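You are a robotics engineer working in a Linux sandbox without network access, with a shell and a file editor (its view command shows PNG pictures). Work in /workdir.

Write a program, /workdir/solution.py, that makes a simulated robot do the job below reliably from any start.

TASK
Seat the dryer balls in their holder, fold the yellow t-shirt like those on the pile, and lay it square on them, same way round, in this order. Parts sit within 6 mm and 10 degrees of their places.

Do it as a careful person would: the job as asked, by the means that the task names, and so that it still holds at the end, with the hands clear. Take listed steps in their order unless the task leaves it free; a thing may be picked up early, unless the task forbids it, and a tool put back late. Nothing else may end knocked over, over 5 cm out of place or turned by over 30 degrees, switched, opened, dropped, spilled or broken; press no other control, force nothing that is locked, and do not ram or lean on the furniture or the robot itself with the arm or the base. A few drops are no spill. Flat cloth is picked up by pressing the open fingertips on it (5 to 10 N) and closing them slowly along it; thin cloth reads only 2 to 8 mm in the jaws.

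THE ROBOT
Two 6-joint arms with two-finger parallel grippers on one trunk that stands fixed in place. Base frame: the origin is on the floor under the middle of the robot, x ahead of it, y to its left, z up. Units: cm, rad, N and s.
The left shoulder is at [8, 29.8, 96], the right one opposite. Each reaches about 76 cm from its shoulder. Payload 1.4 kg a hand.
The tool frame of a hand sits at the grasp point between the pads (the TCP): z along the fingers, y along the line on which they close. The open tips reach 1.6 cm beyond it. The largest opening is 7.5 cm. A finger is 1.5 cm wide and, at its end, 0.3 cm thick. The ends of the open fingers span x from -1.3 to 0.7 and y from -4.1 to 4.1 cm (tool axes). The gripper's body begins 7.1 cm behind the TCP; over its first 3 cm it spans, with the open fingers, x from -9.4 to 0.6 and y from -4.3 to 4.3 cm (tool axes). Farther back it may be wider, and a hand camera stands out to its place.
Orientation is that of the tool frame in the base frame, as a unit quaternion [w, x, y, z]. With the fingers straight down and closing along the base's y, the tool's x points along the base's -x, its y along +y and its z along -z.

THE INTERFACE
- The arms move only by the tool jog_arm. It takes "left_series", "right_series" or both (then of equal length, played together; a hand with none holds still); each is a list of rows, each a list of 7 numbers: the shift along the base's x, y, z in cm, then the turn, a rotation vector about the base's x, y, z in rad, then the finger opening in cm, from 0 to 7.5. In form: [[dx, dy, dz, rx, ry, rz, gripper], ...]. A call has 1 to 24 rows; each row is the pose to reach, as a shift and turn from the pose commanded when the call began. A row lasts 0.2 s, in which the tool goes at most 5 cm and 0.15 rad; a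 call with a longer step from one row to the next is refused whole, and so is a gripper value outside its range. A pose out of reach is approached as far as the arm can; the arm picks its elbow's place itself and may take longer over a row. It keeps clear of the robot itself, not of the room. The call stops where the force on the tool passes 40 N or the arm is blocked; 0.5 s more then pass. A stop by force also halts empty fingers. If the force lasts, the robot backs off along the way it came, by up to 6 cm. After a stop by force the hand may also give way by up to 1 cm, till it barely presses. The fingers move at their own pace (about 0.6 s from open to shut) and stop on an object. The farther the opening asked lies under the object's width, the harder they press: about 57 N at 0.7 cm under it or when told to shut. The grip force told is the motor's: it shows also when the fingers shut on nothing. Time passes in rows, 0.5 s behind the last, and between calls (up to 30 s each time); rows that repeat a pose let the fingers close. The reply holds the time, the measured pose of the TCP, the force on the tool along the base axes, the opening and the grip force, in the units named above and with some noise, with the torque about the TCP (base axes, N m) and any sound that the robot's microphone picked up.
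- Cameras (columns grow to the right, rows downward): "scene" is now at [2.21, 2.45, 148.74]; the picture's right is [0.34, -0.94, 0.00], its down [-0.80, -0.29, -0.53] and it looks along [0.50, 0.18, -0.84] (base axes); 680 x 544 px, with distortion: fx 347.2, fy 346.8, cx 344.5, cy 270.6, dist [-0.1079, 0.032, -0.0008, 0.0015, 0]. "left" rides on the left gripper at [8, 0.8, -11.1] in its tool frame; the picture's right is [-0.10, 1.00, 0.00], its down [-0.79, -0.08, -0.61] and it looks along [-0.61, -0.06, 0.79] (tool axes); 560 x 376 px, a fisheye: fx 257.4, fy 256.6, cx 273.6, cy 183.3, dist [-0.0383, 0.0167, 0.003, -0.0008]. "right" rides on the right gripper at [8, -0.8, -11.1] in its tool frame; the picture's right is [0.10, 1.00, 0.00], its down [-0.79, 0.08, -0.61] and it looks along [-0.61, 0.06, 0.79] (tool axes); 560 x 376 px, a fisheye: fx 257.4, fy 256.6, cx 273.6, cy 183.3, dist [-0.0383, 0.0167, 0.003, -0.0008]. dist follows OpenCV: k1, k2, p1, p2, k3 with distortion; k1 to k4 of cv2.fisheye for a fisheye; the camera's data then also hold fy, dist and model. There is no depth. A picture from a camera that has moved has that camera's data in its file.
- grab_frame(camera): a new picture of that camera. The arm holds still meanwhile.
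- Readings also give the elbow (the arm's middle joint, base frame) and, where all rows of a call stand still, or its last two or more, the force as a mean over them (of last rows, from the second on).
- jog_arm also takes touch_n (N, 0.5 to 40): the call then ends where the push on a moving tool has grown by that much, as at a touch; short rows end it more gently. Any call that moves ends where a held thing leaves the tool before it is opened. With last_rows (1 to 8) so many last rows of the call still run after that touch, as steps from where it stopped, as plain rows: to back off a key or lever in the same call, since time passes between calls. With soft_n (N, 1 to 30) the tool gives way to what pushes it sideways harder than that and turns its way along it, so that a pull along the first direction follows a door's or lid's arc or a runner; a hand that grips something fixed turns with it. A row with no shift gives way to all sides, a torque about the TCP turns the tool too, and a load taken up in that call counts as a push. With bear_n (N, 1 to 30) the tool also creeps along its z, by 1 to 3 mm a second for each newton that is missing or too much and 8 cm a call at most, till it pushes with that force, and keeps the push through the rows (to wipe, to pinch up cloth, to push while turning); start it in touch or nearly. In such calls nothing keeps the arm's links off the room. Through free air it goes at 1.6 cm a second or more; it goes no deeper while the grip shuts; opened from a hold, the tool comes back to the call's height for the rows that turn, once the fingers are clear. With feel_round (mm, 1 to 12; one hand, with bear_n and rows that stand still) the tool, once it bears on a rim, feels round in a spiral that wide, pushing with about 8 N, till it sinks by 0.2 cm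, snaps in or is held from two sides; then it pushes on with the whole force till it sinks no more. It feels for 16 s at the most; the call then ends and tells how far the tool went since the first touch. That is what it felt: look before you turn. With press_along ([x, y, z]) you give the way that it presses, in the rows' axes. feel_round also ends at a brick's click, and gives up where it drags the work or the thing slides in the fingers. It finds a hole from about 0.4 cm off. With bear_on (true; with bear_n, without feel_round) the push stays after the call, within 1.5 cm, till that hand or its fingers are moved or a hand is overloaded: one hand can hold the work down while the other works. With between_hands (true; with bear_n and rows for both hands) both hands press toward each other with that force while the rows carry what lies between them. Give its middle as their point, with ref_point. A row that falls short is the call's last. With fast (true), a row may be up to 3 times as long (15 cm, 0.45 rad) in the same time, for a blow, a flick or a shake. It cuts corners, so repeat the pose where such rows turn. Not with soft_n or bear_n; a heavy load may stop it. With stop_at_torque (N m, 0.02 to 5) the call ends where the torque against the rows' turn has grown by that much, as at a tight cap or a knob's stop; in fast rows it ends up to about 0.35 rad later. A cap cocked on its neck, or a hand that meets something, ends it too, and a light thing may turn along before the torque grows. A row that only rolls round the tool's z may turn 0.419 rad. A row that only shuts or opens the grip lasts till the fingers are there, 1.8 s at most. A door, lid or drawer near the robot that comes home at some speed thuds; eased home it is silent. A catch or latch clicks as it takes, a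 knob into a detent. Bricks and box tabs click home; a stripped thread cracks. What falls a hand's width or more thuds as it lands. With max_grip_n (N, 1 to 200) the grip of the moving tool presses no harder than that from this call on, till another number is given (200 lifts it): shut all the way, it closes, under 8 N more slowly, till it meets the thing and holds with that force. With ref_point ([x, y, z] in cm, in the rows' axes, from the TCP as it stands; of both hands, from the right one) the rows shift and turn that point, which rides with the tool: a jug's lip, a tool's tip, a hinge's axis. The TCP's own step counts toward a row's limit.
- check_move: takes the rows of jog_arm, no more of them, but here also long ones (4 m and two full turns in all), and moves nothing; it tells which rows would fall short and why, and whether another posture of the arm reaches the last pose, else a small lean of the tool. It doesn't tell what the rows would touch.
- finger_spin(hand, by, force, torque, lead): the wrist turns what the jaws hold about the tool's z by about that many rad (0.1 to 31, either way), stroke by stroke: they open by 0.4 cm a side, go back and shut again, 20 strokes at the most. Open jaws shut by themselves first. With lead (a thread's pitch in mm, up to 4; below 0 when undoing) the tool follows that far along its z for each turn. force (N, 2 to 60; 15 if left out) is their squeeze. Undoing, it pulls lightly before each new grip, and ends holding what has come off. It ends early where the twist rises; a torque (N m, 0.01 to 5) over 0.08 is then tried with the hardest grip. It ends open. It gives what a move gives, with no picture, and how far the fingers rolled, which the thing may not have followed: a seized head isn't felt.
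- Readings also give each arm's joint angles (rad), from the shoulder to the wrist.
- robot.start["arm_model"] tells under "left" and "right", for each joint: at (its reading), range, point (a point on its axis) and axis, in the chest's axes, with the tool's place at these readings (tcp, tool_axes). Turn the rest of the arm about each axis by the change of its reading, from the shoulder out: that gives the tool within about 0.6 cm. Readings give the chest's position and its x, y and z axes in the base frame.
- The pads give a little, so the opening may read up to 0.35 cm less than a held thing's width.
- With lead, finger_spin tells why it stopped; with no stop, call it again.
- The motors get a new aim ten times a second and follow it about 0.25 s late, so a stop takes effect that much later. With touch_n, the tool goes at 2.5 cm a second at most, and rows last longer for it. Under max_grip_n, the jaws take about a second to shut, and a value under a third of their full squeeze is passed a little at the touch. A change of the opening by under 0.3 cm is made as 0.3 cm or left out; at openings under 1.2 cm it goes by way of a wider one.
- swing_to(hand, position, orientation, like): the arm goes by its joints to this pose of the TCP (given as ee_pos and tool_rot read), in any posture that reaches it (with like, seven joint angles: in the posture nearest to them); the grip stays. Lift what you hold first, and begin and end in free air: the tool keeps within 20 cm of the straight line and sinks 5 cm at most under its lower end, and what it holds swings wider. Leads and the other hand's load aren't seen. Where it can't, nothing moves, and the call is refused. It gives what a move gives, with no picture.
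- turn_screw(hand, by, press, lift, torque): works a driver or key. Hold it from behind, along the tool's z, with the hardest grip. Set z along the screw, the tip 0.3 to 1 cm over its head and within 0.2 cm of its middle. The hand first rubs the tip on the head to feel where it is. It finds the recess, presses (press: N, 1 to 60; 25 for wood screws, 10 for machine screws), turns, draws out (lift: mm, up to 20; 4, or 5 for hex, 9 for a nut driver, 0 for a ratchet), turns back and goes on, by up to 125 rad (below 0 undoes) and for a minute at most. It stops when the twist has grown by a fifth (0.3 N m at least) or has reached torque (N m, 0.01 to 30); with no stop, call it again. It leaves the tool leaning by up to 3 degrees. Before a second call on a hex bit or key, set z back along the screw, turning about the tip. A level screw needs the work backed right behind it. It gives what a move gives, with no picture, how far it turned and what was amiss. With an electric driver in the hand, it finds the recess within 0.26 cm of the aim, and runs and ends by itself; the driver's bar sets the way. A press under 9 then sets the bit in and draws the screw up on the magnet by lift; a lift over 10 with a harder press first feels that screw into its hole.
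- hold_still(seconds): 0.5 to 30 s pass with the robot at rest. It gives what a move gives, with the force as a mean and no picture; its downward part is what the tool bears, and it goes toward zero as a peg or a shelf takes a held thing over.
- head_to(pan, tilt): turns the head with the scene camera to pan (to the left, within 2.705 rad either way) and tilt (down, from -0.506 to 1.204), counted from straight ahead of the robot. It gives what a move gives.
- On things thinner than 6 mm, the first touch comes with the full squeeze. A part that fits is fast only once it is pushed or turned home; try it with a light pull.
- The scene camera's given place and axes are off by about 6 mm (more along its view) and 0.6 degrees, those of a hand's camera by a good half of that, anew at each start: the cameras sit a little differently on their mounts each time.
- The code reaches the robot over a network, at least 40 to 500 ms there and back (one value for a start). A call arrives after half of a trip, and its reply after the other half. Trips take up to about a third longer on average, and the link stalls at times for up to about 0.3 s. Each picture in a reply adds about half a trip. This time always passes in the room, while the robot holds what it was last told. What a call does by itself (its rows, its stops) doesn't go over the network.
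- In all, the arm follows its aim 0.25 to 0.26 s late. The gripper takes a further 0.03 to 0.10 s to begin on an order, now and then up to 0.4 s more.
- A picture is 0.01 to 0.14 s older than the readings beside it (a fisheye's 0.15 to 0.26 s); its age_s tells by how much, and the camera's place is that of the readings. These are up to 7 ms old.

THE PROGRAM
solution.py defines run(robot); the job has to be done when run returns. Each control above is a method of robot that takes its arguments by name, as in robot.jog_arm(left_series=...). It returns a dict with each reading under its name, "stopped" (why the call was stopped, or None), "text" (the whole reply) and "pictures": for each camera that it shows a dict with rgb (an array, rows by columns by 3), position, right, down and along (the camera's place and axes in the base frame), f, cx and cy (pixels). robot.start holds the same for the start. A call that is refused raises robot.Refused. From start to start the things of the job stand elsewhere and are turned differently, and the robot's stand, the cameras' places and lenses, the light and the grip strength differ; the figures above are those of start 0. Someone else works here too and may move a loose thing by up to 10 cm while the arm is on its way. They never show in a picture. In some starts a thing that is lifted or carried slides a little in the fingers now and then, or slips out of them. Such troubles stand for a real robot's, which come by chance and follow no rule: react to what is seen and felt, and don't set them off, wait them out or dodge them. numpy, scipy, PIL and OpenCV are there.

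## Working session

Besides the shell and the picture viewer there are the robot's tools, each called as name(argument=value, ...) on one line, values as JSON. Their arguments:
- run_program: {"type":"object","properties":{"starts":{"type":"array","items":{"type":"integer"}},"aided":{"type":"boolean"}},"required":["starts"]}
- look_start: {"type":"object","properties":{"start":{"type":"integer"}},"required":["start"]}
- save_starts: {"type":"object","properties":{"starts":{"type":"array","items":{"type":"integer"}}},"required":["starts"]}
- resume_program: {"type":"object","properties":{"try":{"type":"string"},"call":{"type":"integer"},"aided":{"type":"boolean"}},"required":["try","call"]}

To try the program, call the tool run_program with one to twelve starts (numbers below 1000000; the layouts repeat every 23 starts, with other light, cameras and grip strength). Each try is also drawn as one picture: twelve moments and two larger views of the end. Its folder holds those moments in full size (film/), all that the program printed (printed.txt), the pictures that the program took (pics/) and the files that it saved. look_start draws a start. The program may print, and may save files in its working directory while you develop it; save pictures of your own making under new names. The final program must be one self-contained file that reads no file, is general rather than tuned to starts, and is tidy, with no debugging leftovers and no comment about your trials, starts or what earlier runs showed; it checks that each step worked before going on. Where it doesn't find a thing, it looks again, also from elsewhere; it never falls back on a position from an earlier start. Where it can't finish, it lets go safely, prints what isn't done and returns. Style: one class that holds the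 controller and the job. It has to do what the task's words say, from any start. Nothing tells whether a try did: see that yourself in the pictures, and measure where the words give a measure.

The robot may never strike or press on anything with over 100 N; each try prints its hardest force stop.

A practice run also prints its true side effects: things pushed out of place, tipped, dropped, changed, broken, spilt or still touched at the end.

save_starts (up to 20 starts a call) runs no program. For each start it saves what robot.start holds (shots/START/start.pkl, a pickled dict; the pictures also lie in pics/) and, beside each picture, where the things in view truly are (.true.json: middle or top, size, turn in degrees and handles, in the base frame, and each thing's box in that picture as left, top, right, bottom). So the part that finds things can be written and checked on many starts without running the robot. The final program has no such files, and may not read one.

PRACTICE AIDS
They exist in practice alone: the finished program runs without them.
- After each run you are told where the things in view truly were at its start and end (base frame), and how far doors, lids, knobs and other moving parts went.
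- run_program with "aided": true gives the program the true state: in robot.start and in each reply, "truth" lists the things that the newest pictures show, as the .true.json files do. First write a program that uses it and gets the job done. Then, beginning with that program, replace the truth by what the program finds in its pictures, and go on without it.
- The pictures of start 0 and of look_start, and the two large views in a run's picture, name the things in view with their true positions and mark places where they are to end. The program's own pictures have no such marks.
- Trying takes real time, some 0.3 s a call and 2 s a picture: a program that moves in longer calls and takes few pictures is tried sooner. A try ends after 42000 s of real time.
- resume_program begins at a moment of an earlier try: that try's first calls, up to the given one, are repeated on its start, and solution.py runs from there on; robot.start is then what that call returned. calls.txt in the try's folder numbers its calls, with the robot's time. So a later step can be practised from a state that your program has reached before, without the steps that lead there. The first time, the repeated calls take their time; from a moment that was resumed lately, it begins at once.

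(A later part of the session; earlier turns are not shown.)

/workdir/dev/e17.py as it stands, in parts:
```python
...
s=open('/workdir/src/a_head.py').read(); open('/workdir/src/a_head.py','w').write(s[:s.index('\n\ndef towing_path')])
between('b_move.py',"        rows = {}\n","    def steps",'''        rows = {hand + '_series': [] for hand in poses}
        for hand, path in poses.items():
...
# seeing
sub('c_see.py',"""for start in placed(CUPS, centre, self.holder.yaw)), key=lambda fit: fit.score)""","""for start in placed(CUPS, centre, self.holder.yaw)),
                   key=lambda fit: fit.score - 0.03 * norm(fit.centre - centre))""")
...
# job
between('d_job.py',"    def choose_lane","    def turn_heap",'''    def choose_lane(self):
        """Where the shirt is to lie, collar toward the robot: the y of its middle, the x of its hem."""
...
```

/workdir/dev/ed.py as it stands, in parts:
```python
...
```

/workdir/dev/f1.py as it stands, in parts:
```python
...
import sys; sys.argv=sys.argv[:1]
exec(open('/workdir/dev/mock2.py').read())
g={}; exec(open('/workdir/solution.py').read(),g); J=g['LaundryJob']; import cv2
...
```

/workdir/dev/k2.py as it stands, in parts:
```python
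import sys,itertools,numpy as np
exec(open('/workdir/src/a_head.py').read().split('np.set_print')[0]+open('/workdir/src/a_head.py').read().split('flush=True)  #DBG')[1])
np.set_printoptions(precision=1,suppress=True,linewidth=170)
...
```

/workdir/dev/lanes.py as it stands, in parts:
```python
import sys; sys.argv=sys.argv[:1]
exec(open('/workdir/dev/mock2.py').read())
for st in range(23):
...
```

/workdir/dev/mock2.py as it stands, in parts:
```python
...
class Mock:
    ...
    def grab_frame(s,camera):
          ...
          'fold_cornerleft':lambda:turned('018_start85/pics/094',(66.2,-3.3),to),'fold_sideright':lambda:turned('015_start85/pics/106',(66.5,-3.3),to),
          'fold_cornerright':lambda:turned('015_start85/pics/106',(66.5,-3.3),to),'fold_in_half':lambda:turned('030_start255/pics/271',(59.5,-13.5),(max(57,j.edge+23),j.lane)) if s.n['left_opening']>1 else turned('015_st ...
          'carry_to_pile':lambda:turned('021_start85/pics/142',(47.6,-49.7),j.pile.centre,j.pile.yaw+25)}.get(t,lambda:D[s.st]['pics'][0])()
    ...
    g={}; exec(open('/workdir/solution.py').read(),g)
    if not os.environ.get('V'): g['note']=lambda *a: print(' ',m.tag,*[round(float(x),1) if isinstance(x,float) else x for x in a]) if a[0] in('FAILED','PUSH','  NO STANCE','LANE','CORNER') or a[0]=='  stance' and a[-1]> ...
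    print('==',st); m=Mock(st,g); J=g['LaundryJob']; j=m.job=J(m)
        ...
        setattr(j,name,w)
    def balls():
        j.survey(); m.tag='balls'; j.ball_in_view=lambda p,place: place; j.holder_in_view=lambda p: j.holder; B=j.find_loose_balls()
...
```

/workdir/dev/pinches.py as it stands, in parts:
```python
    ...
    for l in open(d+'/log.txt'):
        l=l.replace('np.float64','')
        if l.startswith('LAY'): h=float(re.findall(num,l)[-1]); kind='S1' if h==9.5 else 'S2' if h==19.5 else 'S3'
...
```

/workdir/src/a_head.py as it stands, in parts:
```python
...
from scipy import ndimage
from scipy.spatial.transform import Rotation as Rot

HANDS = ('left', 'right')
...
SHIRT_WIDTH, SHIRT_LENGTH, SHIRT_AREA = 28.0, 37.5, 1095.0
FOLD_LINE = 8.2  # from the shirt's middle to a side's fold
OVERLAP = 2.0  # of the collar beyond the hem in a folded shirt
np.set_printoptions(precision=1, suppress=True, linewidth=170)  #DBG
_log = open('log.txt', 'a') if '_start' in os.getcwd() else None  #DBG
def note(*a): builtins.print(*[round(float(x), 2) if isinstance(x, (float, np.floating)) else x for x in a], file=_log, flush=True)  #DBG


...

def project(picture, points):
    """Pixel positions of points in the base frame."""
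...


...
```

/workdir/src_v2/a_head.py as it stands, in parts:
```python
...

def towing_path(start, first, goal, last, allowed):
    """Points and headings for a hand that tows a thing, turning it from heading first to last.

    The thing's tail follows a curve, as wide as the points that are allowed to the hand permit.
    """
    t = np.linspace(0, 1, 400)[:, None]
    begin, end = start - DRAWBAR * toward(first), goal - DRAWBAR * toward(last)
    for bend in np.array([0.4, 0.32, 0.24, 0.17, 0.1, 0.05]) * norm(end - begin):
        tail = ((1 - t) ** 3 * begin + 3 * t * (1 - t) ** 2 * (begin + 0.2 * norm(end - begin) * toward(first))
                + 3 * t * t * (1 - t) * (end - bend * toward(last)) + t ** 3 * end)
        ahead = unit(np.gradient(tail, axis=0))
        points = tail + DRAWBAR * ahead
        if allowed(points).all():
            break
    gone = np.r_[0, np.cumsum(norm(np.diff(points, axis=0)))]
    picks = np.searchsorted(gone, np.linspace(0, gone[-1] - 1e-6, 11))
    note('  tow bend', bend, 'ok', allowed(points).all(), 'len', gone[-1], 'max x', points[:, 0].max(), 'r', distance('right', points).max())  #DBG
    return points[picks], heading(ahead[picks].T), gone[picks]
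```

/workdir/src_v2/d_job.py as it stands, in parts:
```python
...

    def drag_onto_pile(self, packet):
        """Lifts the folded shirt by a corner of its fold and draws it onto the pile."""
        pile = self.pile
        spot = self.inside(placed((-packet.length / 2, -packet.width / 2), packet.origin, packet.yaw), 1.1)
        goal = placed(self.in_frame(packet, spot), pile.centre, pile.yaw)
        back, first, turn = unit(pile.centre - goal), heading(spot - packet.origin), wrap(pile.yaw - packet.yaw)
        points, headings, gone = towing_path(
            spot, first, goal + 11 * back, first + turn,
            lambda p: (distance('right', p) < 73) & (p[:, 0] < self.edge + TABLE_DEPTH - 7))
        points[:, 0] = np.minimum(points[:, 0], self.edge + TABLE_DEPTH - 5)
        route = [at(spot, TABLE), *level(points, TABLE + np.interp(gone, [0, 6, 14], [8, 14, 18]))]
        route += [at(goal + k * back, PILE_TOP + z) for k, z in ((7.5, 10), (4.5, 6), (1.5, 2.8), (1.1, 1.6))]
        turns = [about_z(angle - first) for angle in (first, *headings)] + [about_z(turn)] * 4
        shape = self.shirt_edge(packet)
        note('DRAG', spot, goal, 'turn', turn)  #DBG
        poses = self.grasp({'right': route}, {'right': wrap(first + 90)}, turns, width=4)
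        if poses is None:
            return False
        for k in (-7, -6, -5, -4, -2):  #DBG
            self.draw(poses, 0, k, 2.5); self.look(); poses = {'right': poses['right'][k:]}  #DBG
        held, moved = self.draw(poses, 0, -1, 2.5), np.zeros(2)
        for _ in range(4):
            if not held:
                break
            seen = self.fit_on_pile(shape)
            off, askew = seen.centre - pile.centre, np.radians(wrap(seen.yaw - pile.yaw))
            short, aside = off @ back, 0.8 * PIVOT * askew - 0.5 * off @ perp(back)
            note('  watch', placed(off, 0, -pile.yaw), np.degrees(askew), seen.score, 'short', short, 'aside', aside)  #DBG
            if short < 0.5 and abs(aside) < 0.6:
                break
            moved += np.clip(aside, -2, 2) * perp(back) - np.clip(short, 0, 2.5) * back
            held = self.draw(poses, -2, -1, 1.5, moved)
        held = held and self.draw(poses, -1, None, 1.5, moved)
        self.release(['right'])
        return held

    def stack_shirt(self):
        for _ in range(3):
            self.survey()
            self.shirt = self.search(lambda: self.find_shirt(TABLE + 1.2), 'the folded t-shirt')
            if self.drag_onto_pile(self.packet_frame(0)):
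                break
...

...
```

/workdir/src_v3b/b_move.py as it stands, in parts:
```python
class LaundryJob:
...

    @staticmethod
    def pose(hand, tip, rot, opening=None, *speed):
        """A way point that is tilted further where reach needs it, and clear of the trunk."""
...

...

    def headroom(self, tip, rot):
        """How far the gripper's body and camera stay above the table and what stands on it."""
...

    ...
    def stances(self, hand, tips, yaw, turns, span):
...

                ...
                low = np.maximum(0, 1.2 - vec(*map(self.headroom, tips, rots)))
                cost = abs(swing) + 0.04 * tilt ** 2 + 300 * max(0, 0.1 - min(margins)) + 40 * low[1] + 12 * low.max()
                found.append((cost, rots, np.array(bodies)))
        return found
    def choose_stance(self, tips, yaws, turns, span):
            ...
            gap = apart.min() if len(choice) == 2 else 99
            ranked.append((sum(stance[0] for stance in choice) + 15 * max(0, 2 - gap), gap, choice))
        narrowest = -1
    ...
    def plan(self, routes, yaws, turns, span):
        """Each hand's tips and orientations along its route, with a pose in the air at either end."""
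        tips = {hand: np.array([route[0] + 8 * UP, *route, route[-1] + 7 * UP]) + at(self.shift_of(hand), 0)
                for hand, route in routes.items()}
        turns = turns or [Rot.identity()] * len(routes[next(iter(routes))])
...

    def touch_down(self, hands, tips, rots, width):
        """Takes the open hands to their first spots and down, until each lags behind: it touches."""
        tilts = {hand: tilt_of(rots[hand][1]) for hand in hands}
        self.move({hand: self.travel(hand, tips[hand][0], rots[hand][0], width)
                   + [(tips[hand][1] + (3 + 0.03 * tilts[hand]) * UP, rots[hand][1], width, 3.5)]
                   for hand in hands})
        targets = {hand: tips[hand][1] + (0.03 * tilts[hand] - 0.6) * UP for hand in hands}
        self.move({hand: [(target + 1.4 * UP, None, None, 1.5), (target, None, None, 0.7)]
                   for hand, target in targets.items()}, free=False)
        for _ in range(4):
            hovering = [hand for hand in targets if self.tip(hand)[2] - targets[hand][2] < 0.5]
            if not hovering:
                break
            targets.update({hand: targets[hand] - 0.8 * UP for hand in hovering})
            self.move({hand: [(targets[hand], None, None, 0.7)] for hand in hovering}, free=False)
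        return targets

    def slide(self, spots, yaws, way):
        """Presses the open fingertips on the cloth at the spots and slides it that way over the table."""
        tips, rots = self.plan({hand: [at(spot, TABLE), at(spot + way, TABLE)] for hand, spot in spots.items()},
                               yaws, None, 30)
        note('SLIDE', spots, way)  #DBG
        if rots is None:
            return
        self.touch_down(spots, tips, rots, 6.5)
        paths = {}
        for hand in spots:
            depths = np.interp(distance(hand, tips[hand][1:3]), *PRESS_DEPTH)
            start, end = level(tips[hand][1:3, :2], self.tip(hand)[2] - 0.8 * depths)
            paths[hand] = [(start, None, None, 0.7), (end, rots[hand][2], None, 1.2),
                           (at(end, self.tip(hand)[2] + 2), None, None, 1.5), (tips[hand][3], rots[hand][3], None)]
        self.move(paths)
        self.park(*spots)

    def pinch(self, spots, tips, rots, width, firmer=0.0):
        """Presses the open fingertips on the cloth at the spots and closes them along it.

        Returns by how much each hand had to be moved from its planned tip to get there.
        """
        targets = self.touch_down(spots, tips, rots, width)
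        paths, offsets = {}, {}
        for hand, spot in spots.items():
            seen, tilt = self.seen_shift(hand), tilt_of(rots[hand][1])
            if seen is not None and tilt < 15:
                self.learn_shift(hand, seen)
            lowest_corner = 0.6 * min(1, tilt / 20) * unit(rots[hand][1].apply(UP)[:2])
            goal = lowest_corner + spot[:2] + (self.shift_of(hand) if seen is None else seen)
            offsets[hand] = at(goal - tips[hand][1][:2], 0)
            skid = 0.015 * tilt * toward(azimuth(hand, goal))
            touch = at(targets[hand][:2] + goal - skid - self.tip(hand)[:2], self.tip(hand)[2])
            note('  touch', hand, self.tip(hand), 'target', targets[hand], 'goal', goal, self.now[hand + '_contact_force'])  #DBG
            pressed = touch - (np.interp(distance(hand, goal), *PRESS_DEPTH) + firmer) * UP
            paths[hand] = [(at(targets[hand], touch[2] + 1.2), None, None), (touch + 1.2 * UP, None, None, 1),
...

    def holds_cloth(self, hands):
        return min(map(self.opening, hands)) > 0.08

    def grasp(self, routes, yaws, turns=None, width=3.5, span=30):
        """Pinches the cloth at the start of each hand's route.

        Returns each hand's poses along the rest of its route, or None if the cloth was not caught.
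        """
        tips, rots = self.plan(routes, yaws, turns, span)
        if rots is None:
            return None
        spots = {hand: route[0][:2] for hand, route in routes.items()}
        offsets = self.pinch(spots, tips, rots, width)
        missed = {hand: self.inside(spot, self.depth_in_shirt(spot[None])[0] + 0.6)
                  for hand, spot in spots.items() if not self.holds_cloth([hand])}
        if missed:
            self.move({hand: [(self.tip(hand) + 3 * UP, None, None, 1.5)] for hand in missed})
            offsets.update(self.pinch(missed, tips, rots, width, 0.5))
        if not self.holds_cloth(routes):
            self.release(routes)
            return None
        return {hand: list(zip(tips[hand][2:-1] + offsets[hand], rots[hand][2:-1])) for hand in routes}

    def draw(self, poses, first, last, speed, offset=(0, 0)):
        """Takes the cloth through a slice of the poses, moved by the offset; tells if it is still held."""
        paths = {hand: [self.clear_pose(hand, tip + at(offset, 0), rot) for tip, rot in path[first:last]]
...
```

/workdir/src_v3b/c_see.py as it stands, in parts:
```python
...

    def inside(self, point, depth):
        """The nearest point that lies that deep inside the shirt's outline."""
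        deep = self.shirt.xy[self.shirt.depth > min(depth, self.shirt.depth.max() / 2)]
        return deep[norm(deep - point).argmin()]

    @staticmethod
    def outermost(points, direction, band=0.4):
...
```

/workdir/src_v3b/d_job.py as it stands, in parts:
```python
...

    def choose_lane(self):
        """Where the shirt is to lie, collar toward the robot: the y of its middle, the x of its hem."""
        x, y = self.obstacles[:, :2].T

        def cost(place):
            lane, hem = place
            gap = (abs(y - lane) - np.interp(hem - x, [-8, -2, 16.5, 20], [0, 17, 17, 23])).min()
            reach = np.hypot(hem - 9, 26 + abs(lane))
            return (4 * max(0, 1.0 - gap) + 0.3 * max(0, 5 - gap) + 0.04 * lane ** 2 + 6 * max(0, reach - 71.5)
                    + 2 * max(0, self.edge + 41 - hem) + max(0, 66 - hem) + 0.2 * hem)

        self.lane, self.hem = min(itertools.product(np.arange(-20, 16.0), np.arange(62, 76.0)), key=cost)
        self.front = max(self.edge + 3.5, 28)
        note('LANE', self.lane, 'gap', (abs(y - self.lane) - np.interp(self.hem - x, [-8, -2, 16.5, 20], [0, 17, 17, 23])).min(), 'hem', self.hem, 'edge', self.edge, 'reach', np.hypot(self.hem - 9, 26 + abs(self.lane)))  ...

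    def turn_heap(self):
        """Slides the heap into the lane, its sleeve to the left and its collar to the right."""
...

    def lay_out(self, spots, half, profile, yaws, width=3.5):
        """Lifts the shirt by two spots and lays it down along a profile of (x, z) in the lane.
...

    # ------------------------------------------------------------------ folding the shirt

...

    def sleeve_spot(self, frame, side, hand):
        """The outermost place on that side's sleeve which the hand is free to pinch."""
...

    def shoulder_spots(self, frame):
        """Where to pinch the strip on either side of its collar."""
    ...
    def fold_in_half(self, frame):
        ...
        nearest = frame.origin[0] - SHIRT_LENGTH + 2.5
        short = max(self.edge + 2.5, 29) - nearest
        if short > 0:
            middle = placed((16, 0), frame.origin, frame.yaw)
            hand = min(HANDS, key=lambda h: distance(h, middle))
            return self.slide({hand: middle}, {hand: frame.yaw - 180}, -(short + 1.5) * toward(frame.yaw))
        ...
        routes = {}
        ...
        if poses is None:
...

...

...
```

View /tmp/a.png

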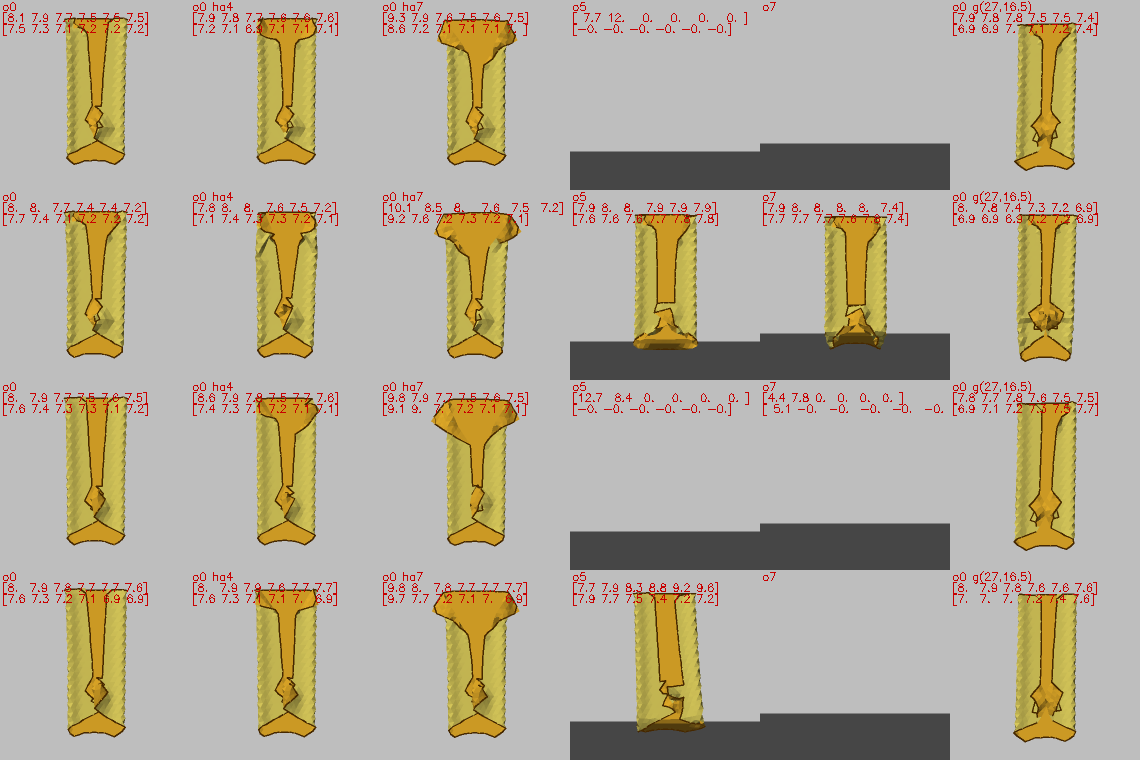

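```bash
cd /workdir; python3 - <<'E'
import sys; sys.path.insert(0,'/workdir/dev')
from ed import sub, between
sub('a_head.py',"from scipy.spatial.transform import Rotation as Rot\n","from scipy.spatial import cKDTree\nfrom scipy.spatial.transform import Rotation as Rot\n")
sub('a_head.py',"FOLD_LINE = 8.2  # from","FOLD_LINE = 7.8  # from")
sub('a_head.py',"OVERLAP = 2.0  # of the collar beyond the hem in a folded shirt\n","""OVERLAP = 2.0  # of the collar beyond the hem in a folded shirt
DRAWBAR = 13.0  # from the hand to where a half-lifted folded shirt drags
PIVOT = 18.0  # from the hand to the point about which it swings a folded shirt that lies
""")
sub('a_head.py',"def note(*a):","START = int(os.getcwd().split('_start')[1]) if '_start' in os.getcwd() else 0  #DBG\ndef note(*a):")
sub('a_head.py','''def project(picture, points):''','''def towing_path(start, first, goal, last, allowed):
    """Points and headings for a hand that tows a thing, turning it from heading first to last.

    The thing's tail follows a curve, as wide as the points that are allowed to the hand permit.
    """
    t = np.linspace(0, 1, 400)[:, None]
    begin, end = start - DRAWBAR * toward(first), goal - DRAWBAR * toward(last)
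    for bend in np.array([0.4, 0.32, 0.24, 0.17, 0.1, 0.05]) * norm(end - begin):
        tail = ((1 - t) ** 3 * begin + 3 * t * (1 - t) ** 2 * (begin + 0.2 * norm(end - begin) * toward(first))
                + 3 * t * t * (1 - t) * (end - bend * toward(last)) + t ** 3 * end)
        ahead = unit(np.gradient(tail, axis=0))
        points = tail + DRAWBAR * ahead
        if allowed(points).all():
            break
    gone = np.r_[0, np.cumsum(norm(np.diff(points, axis=0)))]
    picks = np.searchsorted(gone, np.linspace(0, gone[-1] - 1e-6, 11))
    note('  tow bend', bend, 'ok', allowed(points).all(), 'len', gone[-1], 'max x', points[:, 0].max(), 'r', distance('right', points).max())  #DBG
    return points[picks], heading(ahead[picks].T), gone[picks]


def project(picture, points):''')

# ---- moving
sub('b_move.py',"""                cost = abs(swing) + 0.04 * tilt ** 2 + 300 * max(0, 0.1 - min(margins)) + 40 * low[1] + 12 * low.max()
""","""                cost = abs(swing) + (0.04 if tips[1][2] < TABLE + 1 else 0.01) * tilt ** 2
                cost += 300 * max(0, 0.1 - min(margins)) + 40 * low[1] + 12 * low.max()
""")
sub('b_move.py',"15 * max(0, 2 - gap)","15 * max(0, 3.5 - gap)")
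sub('b_move.py',"""        tips = {hand: np.array([route[0] + 8 * UP, *route, route[-1] + 7 * UP]) + at(self.shift_of(hand), 0)
""","""        tips = {hand: np.array([at(route[0], TABLE + 8), *route, route[-1] + 7 * UP]) + at(self.shift_of(hand), 0)
""")
between('b_move.py',"    def touch_down(","    def pinch(",'''    def touch_down(self, hands, tips, rots, width):
        """Takes the open hands to their first spots and down, until each lags behind: it touches.

        Returns where they were sent last, or None if they did not get there.
        """
        tilts = {hand: tilt_of(rots[hand][1]) for hand in hands}
        self.move({hand: self.travel(hand, tips[hand][0], rots[hand][0], width)
                   + [(tips[hand][1] + (3 + 0.03 * tilts[hand]) * UP, rots[hand][1], width, 3.5)]
                   for hand in hands})
        if max(norm(self.tip(hand) - tips[hand][1] - 3 * UP) for hand in hands) > 4:
            note('  NOT THERE', [self.tip(h) for h in hands])  #DBG
            return None
        targets = {hand: tips[hand][1] + (0.03 * tilts[hand] - 0.6) * UP for hand in hands}
        self.move({hand: [(target + 1.4 * UP, None, None, 1.5), (target, None, None, 0.7)]
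                   for hand, target in targets.items()}, free=False)
        for _ in range(4):
            hovering = [hand for hand in targets if self.tip(hand)[2] - targets[hand][2] < 0.5]
            if not hovering:
                break
            targets.update({hand: targets[hand] - 0.8 * UP for hand in hovering})
            self.move({hand: [(targets[hand], None, None, 0.7)] for hand in hovering}, free=False)
        return targets

    def slide(self, spots, yaws, way):
        """Presses the open fingertips on the cloth at the spots and slides it that way over the table."""
        tips, rots = self.plan({hand: [at(spot, TABLE), at(spot + way, TABLE)] for hand, spot in spots.items()},
                               yaws, None, 30)
        note('SLIDE', spots, way)  #DBG
        if rots and self.touch_down(spots, tips, rots, 4):
            paths = {}
            for hand in spots:
                depths = np.interp(distance(hand, tips[hand][1:3]), *PRESS_DEPTH)
                start, end = level(tips[hand][1:3, :2], self.tip(hand)[2] - 0.8 * depths)
                paths[hand] = [(start, None, None, 0.7), (end, rots[hand][2], None, 1.2),
                               (at(end, self.tip(hand)[2] + 2), None, None, 1.5), (tips[hand][3], rots[hand][3], None)]
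            self.move(paths)
        self.park(*spots)

''')
sub('b_move.py',"""        Returns by how much each hand had to be moved from its planned tip to get there.
        \"\"\"
        targets = self.touch_down(spots, tips, rots, width)
        paths, offsets = {}, {}
        for hand, spot in spots.items():
            seen, tilt = self.seen_shift(hand), tilt_of(rots[hand][1])
            if seen is not None and tilt < 15:
                self.learn_shift(hand, seen)
            lowest_corner = 0.6 * min(1, tilt / 20) * unit(rots[hand][1].apply(UP)[:2])
            goal = lowest_corner + spot[:2] + (self.shift_of(hand) if seen is None else seen)
""","""        Returns by how much each hand had to be moved from its planned tip to get there.
        \"\"\"
        targets = self.touch_down(spots, tips, rots, width)
        if targets is None:
            return {}
        paths, offsets = {}, {}
        for hand, spot in spots.items():
            seen, tilt = self.seen_shift(hand), tilt_of(rots[hand][1])
            if seen is not None and tilt < 15:
                self.learn_shift(hand, seen)
            shift, out = self.shift_of(hand), unit(rots[hand][1].apply(UP)[:2])
            if seen is not None:  # the lower the camera is, the less it tells of distance
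                shift = seen - np.interp(tilt, (25, 40), (0, 1)) * ((seen - shift) @ out) * out
            goal = spot[:2] + shift + 0.6 * min(1, tilt / 20) * out
""")
between('b_move.py',"    def holds_cloth(","    def draw(",'''    def holds_cloth(self, hands):
        return all(self.aim[hand][2] == 0 and 0.08 < self.opening(hand) < 2.5 for hand in hands)

    def take_hold(self, spots, tips, rots, width):
        """Pinches the cloth at the spots, deeper in it where that fails.

        Returns each hand's poses along the rest of its tips, or None if the cloth was not caught.
        """
        offsets = self.pinch(spots, tips, rots, width)
        missed = {hand: self.inside(spot, self.depth_in_shirt(spot[None])[0] + 0.6)
                  for hand, spot in spots.items() if not self.holds_cloth([hand])}
        if offsets and missed:
            self.move({hand: [(self.tip(hand) + 3 * UP, None, None, 1.5)] for hand in missed})
            offsets.update(self.pinch(missed, tips, rots, width, 0.5))
        if not self.holds_cloth(spots):
            self.release(spots)
            return None
        return {hand: list(zip(tips[hand][2:-1] + offsets[hand], rots[hand][2:-1])) for hand in spots}

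    def grasp(self, routes, yaws, turns=None, width=3.5, span=30):
        """Takes hold of the cloth at the start of each hand's route; returns what take_hold does."""
        tips, rots = self.plan(routes, yaws, turns, span)
        return rots and self.take_hold({hand: route[0][:2] for hand, route in routes.items()}, tips, rots, width)

''')
sub('b_move.py','''    def headroom(self, tip, rot):''','''    def room(self, points):
        """How far the points lie from the holder and the pile."""
        return cKDTree(self.obstacles[:, :2]).query(points)[0]

    def headroom(self, tip, rot):''')

# ---- seeing
between('c_see.py',"    def inside(","    @staticmethod\n    def outermost",'''    def inside(self, point, depth):
        """The nearest point that lies that deep inside the shirt's outline, and clear of other things."""
        deep = self.shirt.xy[self.shirt.depth > min(depth, self.shirt.depth.max() / 2)]
        return deep[(norm(deep - point) + 5 * np.maximum(0, 3.5 - self.room(deep))).argmin()]

''')

# ---- job
between('d_job.py',"    def choose_lane(","    def turn_heap",'''    def choose_lane(self):
        """Where the shirt is to lie, collar toward the robot: the y of its middle, the x of its hem."""
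        x, y = self.obstacles[:, :2].T

        def cost(place):
            lane, hem = place
            gap = (abs(y - lane) - np.interp(hem - x, [-8, -2, 16.5, 20], [0, 17, 17, 23])).min()
            reach, overhang = np.hypot(hem - 7.5, 18 + abs(lane)), self.edge + SHIRT_LENGTH - hem
            return (4 * max(0, 1.0 - gap) + 0.3 * max(0, 5 - gap) + 0.04 * lane ** 2 + 0.6 * max(0, 63 - hem)
                    + np.interp(reach, (56, 61, 71), (0, 2, 40)) + np.interp(overhang, (0, 4, 14), (0, 1.5, 30)))

        self.lane, self.hem = min(itertools.product(np.arange(-20, 16.0), np.arange(58, 72.0)), key=cost)
        self.front = max(self.edge + 3.5, 28)
        note('LANE', self.lane, 'gap', (abs(y - self.lane) - np.interp(self.hem - x, [-8, -2, 16.5, 20], [0, 17, 17, 23])).min(), 'hem', self.hem, 'edge', self.edge, 'reach', np.hypot(self.hem - 7.5, 18 + abs(self.lane)))  #DBG

''')
between('d_job.py',"    def lay_out(","    # ------------------------------------------------------------------ folding",'''    def lay_out(self, spots, across, profile, yaws, away, width=3.5):
        """Lifts the shirt by two spots and lays it down along a profile of (x, z); tells if it held.

        across gives each hand's distance to the left of the lane, away its move ahead and apart at the end.
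        """
        routes = {hand: [at(spot, TABLE), at(spot, TABLE + 10)] + [vec(x, self.lane + y, z) for x, z in profile]
                  for hand, spot, y in zip(HANDS, spots, across)}
        note('LAY', spots, across)  #DBG
        poses = self.grasp(routes, dict(zip(HANDS, yaws)), width=width, span=60)
        if poses is None:
            return False
        held = self.draw(poses, 0, None, 4.6)
        self.release(HANDS, (away[0], 0), away[1])
        return held

    def shake_out_heap(self):
        """Lifts the heap by its sleeve and collar, so that it falls open."""
        self.look_at_shirt(TABLE + 1)
        self.turn_heap()
        sleeve, collar = self.heap_ends()
        spots = [self.inside(sleeve, 1.2), collar + 2 * unit(self.shirt.points.mean(0) - collar)]
        near = self.front
        far = min(near + 34, 67)
        profile = [(far - 7, 112), (far, 106), (0.44 * near + 0.56 * far, 86), (near, TABLE + 1.5)]
        aside = np.clip(5 - self.room([(near + x, self.lane - 21) for x in (8, 16, 24)]).min(), 0, 4)
        return self.lay_out(spots, (aside + 9.5, aside - 9.5), profile, (30, 120), (-2, 2), width=4)

    def hang_by_sleeves(self, first):
        """Lifts the shirt by both sleeves and lays it down with the hem away from the robot."""
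        outline = self.shirt.outline
        if first:
            beside = outline[norm(outline - self.outermost(outline, vec(-1.2, -1))) < 24]
            ends = [self.outermost(outline, vec(-1.2, 1)), self.outermost(beside, vec(0.3, -1))]
        else:
            ends = [self.outermost(outline, vec(-0.3, side)) for side in (1, -1)]
        spots = [self.inside(end, 1.0) for end in ends]
        across = (19.5 - np.maximum(0, norm(np.subtract(spots, ends)) - 2)) * (1, -1)
        near = self.front
        far = min(near + 29, 67)
        profile = [(far - 7, 107), (far, 102), (near + 16, 85), (near, TABLE + 1.3)]
        return self.lay_out(spots, across, profile, (-45, 45), (0, 2.5))

    def hang_by_hem(self):
        """Lifts the shirt by the corners of its hem and draws it out flat, away from the robot."""
        frame = self.shirt_frame()
        outline = self.shirt.outline[self.in_frame(frame, self.shirt.outline)[:, 0] < 9]
        spots = [self.inside(self.outermost(outline, toward(frame.yaw + 180 + 45 * side), 0.2), 1.1)
                 for side in (1, -1)]
        near = max(self.hem - 44, 20)
        profile = [(near + 2, 114), (near, 104 if near < self.edge - 2 else 110),
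                   (self.hem - 30, 96), (self.hem - 14, 84), (self.hem - 1, TABLE + 1.3)]
        half = min(norm(spots[0] - spots[1]) / 2 + 0.2, SHIRT_WIDTH / 2 - 0.7)
        return self.lay_out(spots, (half, -half), profile, (-75, 75), (1, 1))

    def lies_flat(self):
        frame = self.body_frame(HANDS)
        return frame.misfit < 0.42 and abs(frame.yaw - 180) < 15

    def spread_shirt(self):
        """Brings the shirt from its heap to lying flat in the lane."""
        last = None
        for _ in range(11):
            self.look_at_shirt()
            if self.shirt.area < 0.4 * SHIRT_AREA:
                last = 'heap' if self.shake_out_heap() else None
            elif self.shirt.area > 0.85 * SHIRT_AREA and self.lies_flat():
                return
            elif last == 'sleeves':
                last = 'hem' if self.hang_by_hem() else last
            else:
                last = 'sleeves' if self.hang_by_sleeves(first=last == 'heap') else last
        raise RuntimeError('the t-shirt does not come to lie flat')

''')
between('d_job.py',"    def sleeve_spot(","    def shoulder_spots",'''    def fold_spots(self, frame, side):
        """Where that side's hand pinches the hem's corner, and the other one the sleeve."""
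        spots = self.shirt.xy[self.shirt.depth > 1.4]
        a, b = (self.in_frame(frame, spots) * (1, -SIDE[side])).T
        hindrance = 3 * np.maximum(0, 3.5 - self.room(spots)) + 3 * np.maximum(0, self.edge + 2.5 - spots[:, 0])
        corner = 0.7 * a - b + 1.5 * np.maximum(0, distance(side, spots) - 62)
        sleeve = 0.4 * abs(a - 26.5) - b + 3 * np.maximum(0, distance(OTHER[side], spots) - 62)
        return {side: spots[(corner + hindrance).argmin()], OTHER[side]: spots[(sleeve + hindrance).argmin()]}

    def fold_side(self, frame, side):
        """Folds one side in. The hand from across lifts the sleeve out of the other arm's way first."""
        mirror, across = vec(1, -SIDE[side]), OTHER[side]
        spots, routes = self.fold_spots(frame, side), {}
        for hand, spot in spots.items():
            a, b = self.in_frame(frame, spot) * mirror
            end = FOLD_LINE + 0.7 - 0.78 * (b - FOLD_LINE)
            if hand == side:
                route = [(b, 0)] + arc(b, end, 0.8, (35, 80, 130)) + [(end, 1.5)]
            else:
                route = [(8 + (end - 8) * k, z) for k, z in ((0, 5), (0.15, 5.5), (0.45, 6), (0.8, 4.8), (1, 2.3))]
            routes[hand] = [at(placed((a - 0.4 * (hand == side and z > 0), b) * mirror, frame.origin, frame.yaw), TABLE + z)
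                            for b, z in route]
            note('SIDE', side, hand, a, b, end, 'r', distance(hand, spot))  #DBG
        tips, rots = self.plan(routes, {hand: azimuth(hand, route[0]) for hand, route in routes.items()}, None, 15)
        sleeve = spots[across]
        lifted = rots and self.grasp({across: [at(sleeve, TABLE), at(0.8 * sleeve + 0.2 * routes[across][0][:2], TABLE + 3.5)]},
                                     {across: azimuth(across, sleeve)}, width=3.2)
        if not lifted:
            return
        offset = at(self.shift_of(across), 0) + routes[across][0] - tips[across][1]
        waiting = list(zip(tips[across][1:-1] + offset, rots[across][1:-1]))
        if self.draw({across: lifted[across] + waiting[:1]}, 0, None, 3):
            poses = self.take_hold({side: spots[side]}, tips, rots, 3.2)
            if poses:
                self.draw({**poses, across: waiting[1:]}, 0, None, 2.5)
                self.look()  #DBG
        for hand in (across, side):
            if self.aim[hand][2] == 0:
                self.release([hand], placed((0, -1.2) * mirror, 0, frame.yaw))

    def bring_sleeve_near(self, frame, side):
        """Slides the shirt sideways if that sleeve is too far from the hand across; tells if it was."""
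        mirror, across = vec(1, -SIDE[side]), OTHER[side]
        sleeve, way = placed((26.5, 17.5) * mirror, frame.origin, frame.yaw), vec(0, -SIDE[side])
        leading = placed([(a, -FOLD_LINE) for a in range(0, 38, 3)] * mirror, frame.origin, frame.yaw)
        gone = 0
        while distance(across, sleeve + gone * way) > 60.5 and self.room(leading + gone * way).min() > 3:
            gone += 0.5
        if gone < 2.5:
            return False
        spots = {hand: placed(spot * mirror, frame.origin, frame.yaw) for hand, spot in ((side, (5, 1)), (across, (28, -4)))}
        self.slide(spots, {hand: azimuth(hand, spot) for hand, spot in spots.items()}, gone * way)
        return True

    def fold_sides(self):
        """Folds both sides in, so that a straight strip is left."""
        order = HANDS if self.lane < 0 else HANDS[::-1]
        for k, side in enumerate(order):
            for attempt in range(5):
                frame = self.body_frame(order[k:])
                if self.side_edge(frame, side, 4, 32) < FOLD_LINE + 4:
                    break
                if attempt == 4:
                    raise RuntimeError('a side of the t-shirt does not fold in')
                if not (k and attempt < 2 and self.bring_sleeve_near(frame, side)):
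                    self.fold_side(frame, side)
                self.look_at_shirt()

''')
sub('d_job.py',"""        short = max(self.edge + 2.5, 29) - nearest
        if short > 0:
            middle = placed((16, 0), frame.origin, frame.yaw)
            hand = min(HANDS, key=lambda h: distance(h, middle))
            return self.slide({hand: middle}, {hand: frame.yaw - 180}, -(short + 1.5) * toward(frame.yaw))
""","""        short = max(self.edge + 2.5, 24) - nearest
        if short > 0:
            spots = {hand: placed((14, -5.8 * SIDE[hand]), frame.origin, frame.yaw) for hand in HANDS}
            yaws = {hand: frame.yaw - 180 - 55 * SIDE[hand] for hand in HANDS}
            return self.slide(spots, yaws, -(short + 1.5) * toward(frame.yaw))
""")
sub('d_job.py',"""        poses = self.grasp(routes, {hand: frame.yaw - 180 - 40 * SIDE[hand] for hand in HANDS}, turns, 3.2, 15)
""","""        inward = 40
        if START % 2: inward, turns = 75, None  #DBG
        poses = self.grasp(routes, {hand: frame.yaw - 180 - inward * SIDE[hand] for hand in HANDS}, turns, 3.2, 15)
""")
between('d_job.py',"    def carry_to_pile(","    def stack_shirt",'''    def drag_onto_pile(self, packet):
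        """Lifts the folded shirt by a corner of its fold and draws it onto the pile."""
        pile = self.pile
        spot = self.inside(placed((-packet.length / 2, -packet.width / 2), packet.origin, packet.yaw), 1.1)
        goal = placed(self.in_frame(packet, spot), pile.centre, pile.yaw)
        back, first, turn = unit(pile.centre - goal), heading(spot - packet.origin), wrap(pile.yaw - packet.yaw)
        points, headings, gone = towing_path(
            spot, first, goal + 11 * back, first + turn,
            lambda p: (distance('right', p) < 73) & (p[:, 0] < self.edge + TABLE_DEPTH - 7))
        points[:, 0] = np.minimum(points[:, 0], self.edge + TABLE_DEPTH - 5)
        lift = 18
        lift = (18, 14, 11)[START % 3]  #DBG
        route = [at(spot, TABLE), *level(points, TABLE + np.interp(gone, [0, 6, 14], [0.4 * lift, 0.75 * lift, lift]))]
        route += [at(goal + k * back, PILE_TOP + min(z, lift - 4)) for k, z in ((7.5, 10), (4.5, 6), (1.5, 2.8), (1.1, 1.6))]
        turns = [about_z(angle - first) for angle in (first, *headings)] + [about_z(turn)] * 4
        shape = self.shirt_edge(packet)
        note('DRAG', spot, goal, 'turn', turn, 'lift', lift)  #DBG
        poses = self.grasp({'right': route}, {'right': wrap(first + 90)}, turns, width=4)
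        if poses is None:
            return False
        for k in (-9, -6, -4):  #DBG
            self.draw(poses, 0, k, 2.5); self.look(); poses = {'right': poses['right'][k:]}  #DBG
        held, moved = self.draw(poses, 0, -1, 2.5), np.zeros(2)
        for _ in range(4):
            if not held:
                break
            seen = self.fit_on_pile(shape)
            off, askew = seen.centre - pile.centre, np.radians(wrap(seen.yaw - pile.yaw))
            short, aside = off @ back, 0.8 * PIVOT * askew - 0.5 * off @ perp(back)
            note('  watch', placed(off, 0, -pile.yaw), np.degrees(askew), seen.score, 'short', short, 'aside', aside)  #DBG
            if short < 0.5 and abs(aside) < 0.6:
                break
            moved += np.clip(aside, -2, 2) * perp(back) - np.clip(short, 0, 2.5) * back
            held = self.draw(poses, -2, -1, 1.5, moved)
        held = held and self.draw(poses, -1, None, 1.5, moved)
        self.release(['right'])
        return held

''')
sub('d_job.py',"self.carry_to_pile(self.packet_frame(0))","self.drag_onto_pile(self.packet_frame(0))")
E
python3 build.py; python3 dev/lanes.py
```

```text
0 edge 31.8 hem 64.0 lane 6 holder [44. 39.] 95 ymin 28 pile [ 58. -21.] -23 ymax -10
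1 edge 26.4 hem 61.0 lane -10 holder [53. 19.] 126 ymin 9 pile [ 49. -67.] 38 ymax -54
2 edge 31.2 hem 62.0 lane -8 holder [49. 23.] 54 ymin 13 pile [ 63. -55.] -8 ymax -45
3 edge 30.4 hem 64.0 lane -2 holder [52. 25.] 145 ymin 16 pile [ 49. -54.] -5 ymax -44
4 edge 22.8 hem 58.0 lane -13 holder [48. 15.] -168 ymin 9 pile [ 50. -55.] 38 ymax -43
5 edge 32.4 hem 66.0 lane 0 holder [58. 25.] -175 ymin 20 pile [ 63. -40.] -19 ymax -29
6 edge 26.8 hem 63.0 lane -4 holder [44. 31.] 68 ymin 20 pile [ 55. -50.] 11 ymax -39
7 edge 20.8 hem 63.0 lane 0 holder [38. 32.] 175 ymin 27 pile [ 43. -53.] 3 ymax -44
8 edge 26.4 hem 59.0 lane -18 holder [37. 16.] 88 ymin 6 pile [ 41. -66.] -4 ymax -57
9 edge 36.2 hem 63.0 lane -8 holder [59. 21.] 94 ymin 10 pile [ 55. -41.] 30 ymax -29
10 edge 22.2 hem 61.0 lane 10 holder [35. 60.] 99 ymin 50 pile [ 42. -25.] -16 ymax -14
11 edge 20.2 hem 63.0 lane -2 holder [48. 26.] 138 ymin 17 pile [ 39. -48.] -7 ymax -38
12 edge 27.0 hem 60.0 lane -15 holder [47.  8.] -170 ymin 3 pile [ 45. -41.] 24 ymax -29
13 edge 27.8 hem 63.0 lane -2 holder [46. 27.] 166 ymin 21 pile [ 54. -41.] -2 ymax -32
14 edge 31.6 hem 65.0 lane 2 holder [56. 53.] -140 ymin 44 pile [ 47. -32.] 16 ymax -21
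15 edge 31.8 hem 65.0 lane -2 holder [60. 23.] 178 ymin 19 pile [ 61. -55.] 15 ymax -44
16 edge 26.6 hem 63.0 lane -2 holder [50. 32.] 57 ymin 22 pile [ 47. -49.] -26 ymax -37
17 edge 26.4 hem 63.0 lane 0 holder [58. 28.] 177 ymin 24 pile [ 39. -58.] 4 ymax -49
18 edge 21.2 hem 59.0 lane -4 holder [50. 24.] 50 ymin 14 pile [ 50. -39.] 1 ymax -30
19 edge 31.0 hem 65.0 lane 0 holder [53. 39.] 46 ymin 29 pile [ 54. -37.] 16 ymax -26
20 edge 22.2 hem 63.0 lane 0 holder [46. 31.] 153 ymin 23 pile [ 48. -55.] 26 ymax -43
21 edge 30.8 hem 65.0 lane -3 holder [56. 26.] 97 ymin 15 pile [ 53. -52.] -2 ymax -43
22 edge 32.0 hem 64.0 lane -5 holder [50. 24.] 109 ymin 14 pile [ 50. -51.] 22 ymax -39
```

```bash
cd /workdir; python3 - <<'E'
import sys; sys.path.insert(0,'/workdir/dev')
from ed import sub, between
sub('d_job.py',"np.interp(reach, (56, 61, 71), (0, 2, 40))","np.interp(reach, (56, 63, 73), (0, 3, 45))")
s=open('dev/mock2.py').read()
s=s.replace("carry_to_pile","drag_onto_pile")
s=s.replace("a[0]=='  stance' and a[-1]>45","a[0]=='  stance' and (a[-1]>75 or a[-3]<2.5)")
s=s.replace("('FAILED','PUSH',","('FAILED','SLIDE','  NOT THERE',")
s=s.replace("""    def balls():""","""    def sl(spots,yaws,way,f=j.slide):
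        f(spots,yaws,way); j.hem+=way[0]; j.lane+=way[1]
    j.slide=sl
    def balls():""")
s=s.replace("'fold_in_half':lambda:turned('030_start255/pics/271',(59.5,-13.5),(max(57,j.edge+23),j.lane)) if s.n['left_opening']>1 else","'fold_in_half':lambda:turned('030_start255/pics/271',(59.5,-13.5),(max(57,j.edge+23),j.lane)) if s.n['left_opening']==3 else")
open('dev/mock2.py','w').write(s)
E
python3 build.py; V=1 python3 dev/mock2.py 12 2>&1 | sed 's/np.float64//g; s/array//g; s/  */ /g' | cut -c1-190 | sed -n '/LANE/,$p'
```

```text
LANE -15.0 gap -5.09 hem 61.0 edge 27.0 reach 62.86
LOOK 56.1 1 area 303 []
LOOK 56.1 1 area 772 []
HEAP [ 43.5 -15.4] turn 168.0 goal [ 42.5 -15. ]
LOOK 73.6 1 area 290 []
HEAP [ 42.3 -16.2] turn 4.0 goal [ 42.5 -15. ]
LAY [([40.4, -4.2]), ([ 36.4, -23.4])] ((13.5), (-5.5))
 stance [(30, 0, 0), (120, 0, 0)] gap 4.3 cost 0.0
 shift left [0. 0.] + [1.9 0.5] n 86 cost 0.23
 touch left [40.4 -4.2 74.3] target [40.4 -4.2 73.4] goal [42.3 -3.7] [-0.6, 0.2, -0.2]
 shift right no edge
 touch right [ 36.4 -23.4 74.3] target [ 36.4 -23.4 73.4] goal [ 37.6 -23.1] [1.0, -0.4, -0.1]
 closed left 85.2 [42.3 -3.7 74.3] [-0.6, 0.2, -0.2] 0.3
 closed right 85.2 [ 37.6 -23.1 74.3] [1.0, -0.4, -0.1] 0.3
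 drawn True 92.0 [(([32.4, -1. , 75.5]), 0.3, [-0.6, 0.2, -0.2]), (([ 31.6, -20.2, 75.5]), 0.3, [1.0, -0.4, -0.1])]
LOOK 100.5 1 area 786 []
LAY [([29.6, -5.2]), ([ 43.6, -28.2])] [ 19.5 -15.4]
 stance [(-45, 0, 0), (45, 0, 0)] gap 8.14 cost 0.0
 shift left no edge
 touch left [30.7 -4.9 74.3] target [30.7 -4.9 73.4] goal [30.7 -4.9] [-0.6, 0.2, -0.2]
 shift right no edge
 touch right [ 44.7 -27.9 74.3] target [ 44.7 -27.9 73.4] goal [ 44.7 -27.9] [1.0, -0.4, -0.1]
 closed left 109.2 [30.7 -4.9 74.3] [-0.6, 0.2, -0.2] 0.3
 closed right 109.2 [ 44.7 -27.9 74.3] [1.0, -0.4, -0.1] 0.3
 drawn True 115.6 [(([31.6, 4.8, 75.3]), 0.3, [-0.6, 0.2, -0.2]), (([ 31.6, -30.1, 75.3]), 0.3, [1.0, -0.4, -0.1])]
LOOK 121.6 2 area 713 []
 frame [ 48.3 -15.3] 181.0 W 29.85 L 23.43 fill 0.96
LAY [([46.6, -2.4]), ([ 47. , -26.6])] ((12.301652779682788), (-12.301652779682788))
 stance [(-75, 10, 38), (75, 0, 15)] gap 4.95 cost 33.84
 shift left [1.1 0.3] + [2.4 1.5] n 119 cost 0.66
 touch left [47.7 -2.1 74.3] target [47.7 -2.1 73.7] goal [47.8 -2.4] [-0.6, 0.2, -0.2]
 shift right no edge
 touch right [ 48.1 -26.3 74.3] target [ 48.1 -26.3 73.4] goal [ 48.1 -26.3] [1.0, -0.4, -0.1]
 closed left 131.5 [47.7 -2.3 74.3] [-0.6, 0.2, -0.2] 0.3
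 closed right 131.5 [ 48.1 -26.3 74.3] [1.0, -0.4, -0.1] 0.3
 drawn True 138.5 [(([61.2, -2.7, 76.4]), 0.3, [-0.6, 0.2, -0.2]), (([ 61.1, -27. , 75.3]), 0.3, [1.0, -0.4, -0.1])]
LOOK 145.5 2 area 1092 []
 axis [ 60.9 -15.1] 183.44 L 37.15 [(2, 13.7, 13.6), (8, 14.1, 13.7), (14, 14.4, 13.6), (20, 14.7, 13.9), (26, 20.7, 20.2), (31, 16.7, 17.6)]
 body [ 61. -14.9] 182.94 misfit 0.22 38.25
 axis [ 60.9 -15.1] 183.44 L 37.15 [(2, 13.7, 13.6), (8, 14.1, 13.7), (14, 14.4, 13.6), (20, 14.7, 13.9), (26, 20.7, 20.2), (31, 16.7, 17.6)]
 body [ 61. -14.9] 182.94 misfit 0.22 38.25
SIDE left left 2.0 12.03 5.2 r 61.93
SIDE left right 26.68 18.9 -0.16 r 42.59
 stance [(-32, 36, 48), (38, 10, 10)] gap 3.76 cost 213.74
 stance [(50, 0, 0)] gap 99 cost 0.0
 shift right no edge
 touch right [34.5 2.9 74.3] target [34.5 2.9 73.4] goal [34.5 2.9] [1.0, -0.4, -0.1]
 closed right 154.8 [34.5 2.9 74.3] [1.0, -0.4, -0.1] 0.3
 drawn True 156.9 [(([35.1, -8. , 79. ]), 0.3, [1.0, -0.4, -0.1])]
 LOW fold_sideleft left -1.4
 LOW fold_sideleft left -1.6
 shift left no edge
 touch left [59.5 -2.7 74.3] target [59.5 -2.7 73.7] goal [60. -3.] [-0.6, 0.2, -0.2]
 LOW fold_sideleft left -1.6
 closed left 167.3 [59.6 -2.7 74.3] [-0.6, 0.2, -0.2] 0.3
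 LOW fold_sideleft left -1.9
 drawn True 169.6 [(([60.8, -9.8, 75.5]), 0.3, [-0.6, 0.2, -0.2]), (([ 35.5, -16.1, 76.3]), 0.3, [1.0, -0.4, -0.1])]
LOOK 181.8 3 area 887 []
 axis [ 61.8 -17.6] 178.18 L 37.58 [(2, 10.7, 11.3), (8, 11.5, 11.7), (14, 11.2, 12.1), (20, 10.8, 17.3), (26, 10.1, 20.9), (31, 10.0, 16.4)]
 body [ 61.6 -14.8] 182.68 misfit 0.62 37.69
 axis [ 61.8 -17.6] 178.18 L 37.58 [(2, 10.7, 11.3), (8, 11.5, 11.7), (14, 11.2, 12.1), (20, 10.8, 17.3), (26, 10.1, 20.9), (31, 10.0, 16.4)]
 body [ 61.6 -14.8] 182.18 misfit 0.18 37.69
 stance [(15, 20, 23), (-57, 20, 20)] gap 2.92 cost 40.66
SLIDE {'right': ([ 56.6, -16. ]), 'left': ([ 33.5, -11.9])} [0. 8.]
LOOK 197.1 3 area 887 []
 axis [61.8 -9.6] 178.18 L 37.58 [(2, 10.7, 11.3), (8, 11.5, 11.7), (14, 11.2, 12.1), (20, 10.8, 17.3), (26, 10.1, 20.9), (31, 10.0, 16.4)]
 body [61.6 -6.8] 182.18 misfit 0.18 37.69
SIDE right right 1.46 12.33 4.97 r 55.66
SIDE right left 28.48 17.5 0.93 r 61.98
 stance [(11, 28, 28), (-59, 36, 36)] gap 4.79 cost 44.32
 stance [(-63, 36, 36)] gap 99 cost 51.84
 shift left no edge
 touch left [ 34.9 -25.1 74.3] target [ 34.9 -25.1 73.7] goal [ 35.2 -25.6] [-0.6, 0.2, -0.2]
 closed left 207.9 [ 35. -25.2 74.3] [-0.6, 0.2, -0.2] 0.3
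 drawn True 209.8 [(([ 34.6, -15.6, 79. ]), 0.3, [-0.6, 0.2, -0.2])]
 shift right [1.1 0.3] + [0. 0.] n 104 cost 0.8
 touch right [ 61.7 -18.9 74.3] target [ 61.7 -18.9 73.4] goal [ 62.3 -18.8] [1.0, -0.4, -0.1]
 closed right 219.8 [ 61.9 -18.9 74.3] [1.0, -0.4, -0.1] 0.3
 drawn True 222.1 [(([ 62.4, -11.4, 75.5]), 0.3, [1.0, -0.4, -0.1]), (([34.3, -8.5, 76.3]), 0.3, [-0.6, 0.2, -0.2])]
LOOK 234.5 3 area 579 []
 axis [62.5 -6.3] 185.33 L 37.36 [(2, 7.9, 7.7), (8, 7.8, 8.9), (14, 7.8, 9.0), (20, 7.6, 8.3), (26, 7.7, 8.0), (31, 7.7, 7.1)]
 body [61.6 -0.9] 188.83 misfit 0.6 37.12
SIDE right right 2.64 11.67 5.48 r 57.44
SIDE right left 26.53 10.39 6.48 r 54.81
 stance [(17, 28, 31), (-54, 43, 43)] gap 4.21 cost 49.85
 stance [(-56, 20, 20)] gap 99 cost 16.0
 shift left [1.1 0.3] + [0.1 0.9] n 86 cost 0.79
 touch left [ 38.1 -14.9 74.3] target [ 38.1 -14.9 73.2] goal [ 38.5 -15.4] [-0.6, 0.2, -0.2]
 closed left 244.9 [ 38.3 -15.2 74.3] [-0.6, 0.2, -0.2] 0.3
 drawn True 246.6 [(([ 37.8, -12.5, 79. ]), 0.3, [-0.6, 0.2, -0.2])]
 shift right [1.1 0.3] + [ 0.2 -1.5] n 145 cost 0.7
 touch right [ 61.9 -12.5 74.3] target [ 61.9 -12.5 73.4] goal [ 62.5 -12.3] [1.0, -0.4, -0.1]
 closed right 257.0 [ 62.1 -12.4 74.3] [1.0, -0.4, -0.1] 0.3
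 drawn True 259.1 [(([62. , -6.1, 75.5]), 0.3, [1.0, -0.4, -0.1]), (([ 37.5, -11. , 76.3]), 0.3, [-0.6, 0.2, -0.2])]
LOOK 271.7 3 area 579 []
 axis [62.5 -6.3] 185.33 L 37.36 [(2, 7.9, 7.7), (8, 7.8, 8.9), (14, 7.8, 9.0), (20, 7.6, 8.3), (26, 7.7, 8.0), (31, 7.7, 7.1)]
 body [61.6 -0.9] 188.83 misfit 0.6 37.12
SIDE right right 2.64 11.67 5.48 r 57.44
SIDE right left 26.53 10.39 6.48 r 54.81
 stance [(17, 28, 31), (-54, 43, 43)] gap 4.21 cost 49.85
 stance [(-56, 20, 20)] gap 99 cost 16.0
 shift left [1.1 0.3] + [0.1 0.9] n 86 cost 0.79
 touch left [ 38.1 -14.9 74.3] target [ 38.1 -14.9 73.2] goal [ 38.5 -15.4] [-0.6, 0.2, -0.2]
 closed left 282.1 [ 38.3 -15.2 74.3] [-0.6, 0.2, -0.2] 0.3
 drawn True 283.8 [(([ 37.8, -12.5, 79. ]), 0.3, [-0.6, 0.2, -0.2])]
 shift right [1.1 0.3] + [ 0.2 -1.5] n 145 cost 0.7
 touch right [ 61.9 -12.5 74.3] target [ 61.9 -12.5 73.4] goal [ 62.5 -12.3] [1.0, -0.4, -0.1]
 closed right 294.2 [ 62.1 -12.4 74.3] [1.0, -0.4, -0.1] 0.3
 drawn True 296.3 [(([62. , -6.1, 75.5]), 0.3, [1.0, -0.4, -0.1]), (([ 37.5, -11. , 76.3]), 0.3, [-0.6, 0.2, -0.2])]
LOOK 308.9 4 area 579 []
 axis [62.5 -6.3] 185.33 L 37.36 [(2, 7.9, 7.7), (8, 7.8, 8.9), (14, 7.8, 9.0), (20, 7.6, 8.3), (26, 7.7, 8.0), (31, 7.7, 7.1)]
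 body [61.6 -0.9] 188.83 misfit 0.6 37.12
Not done: fold the t-shirt, lay it on the pile; a side of the t-shirt does not fold in.
FAILED a side of the t-shirt does not fold in
310.2 cpu 4
```

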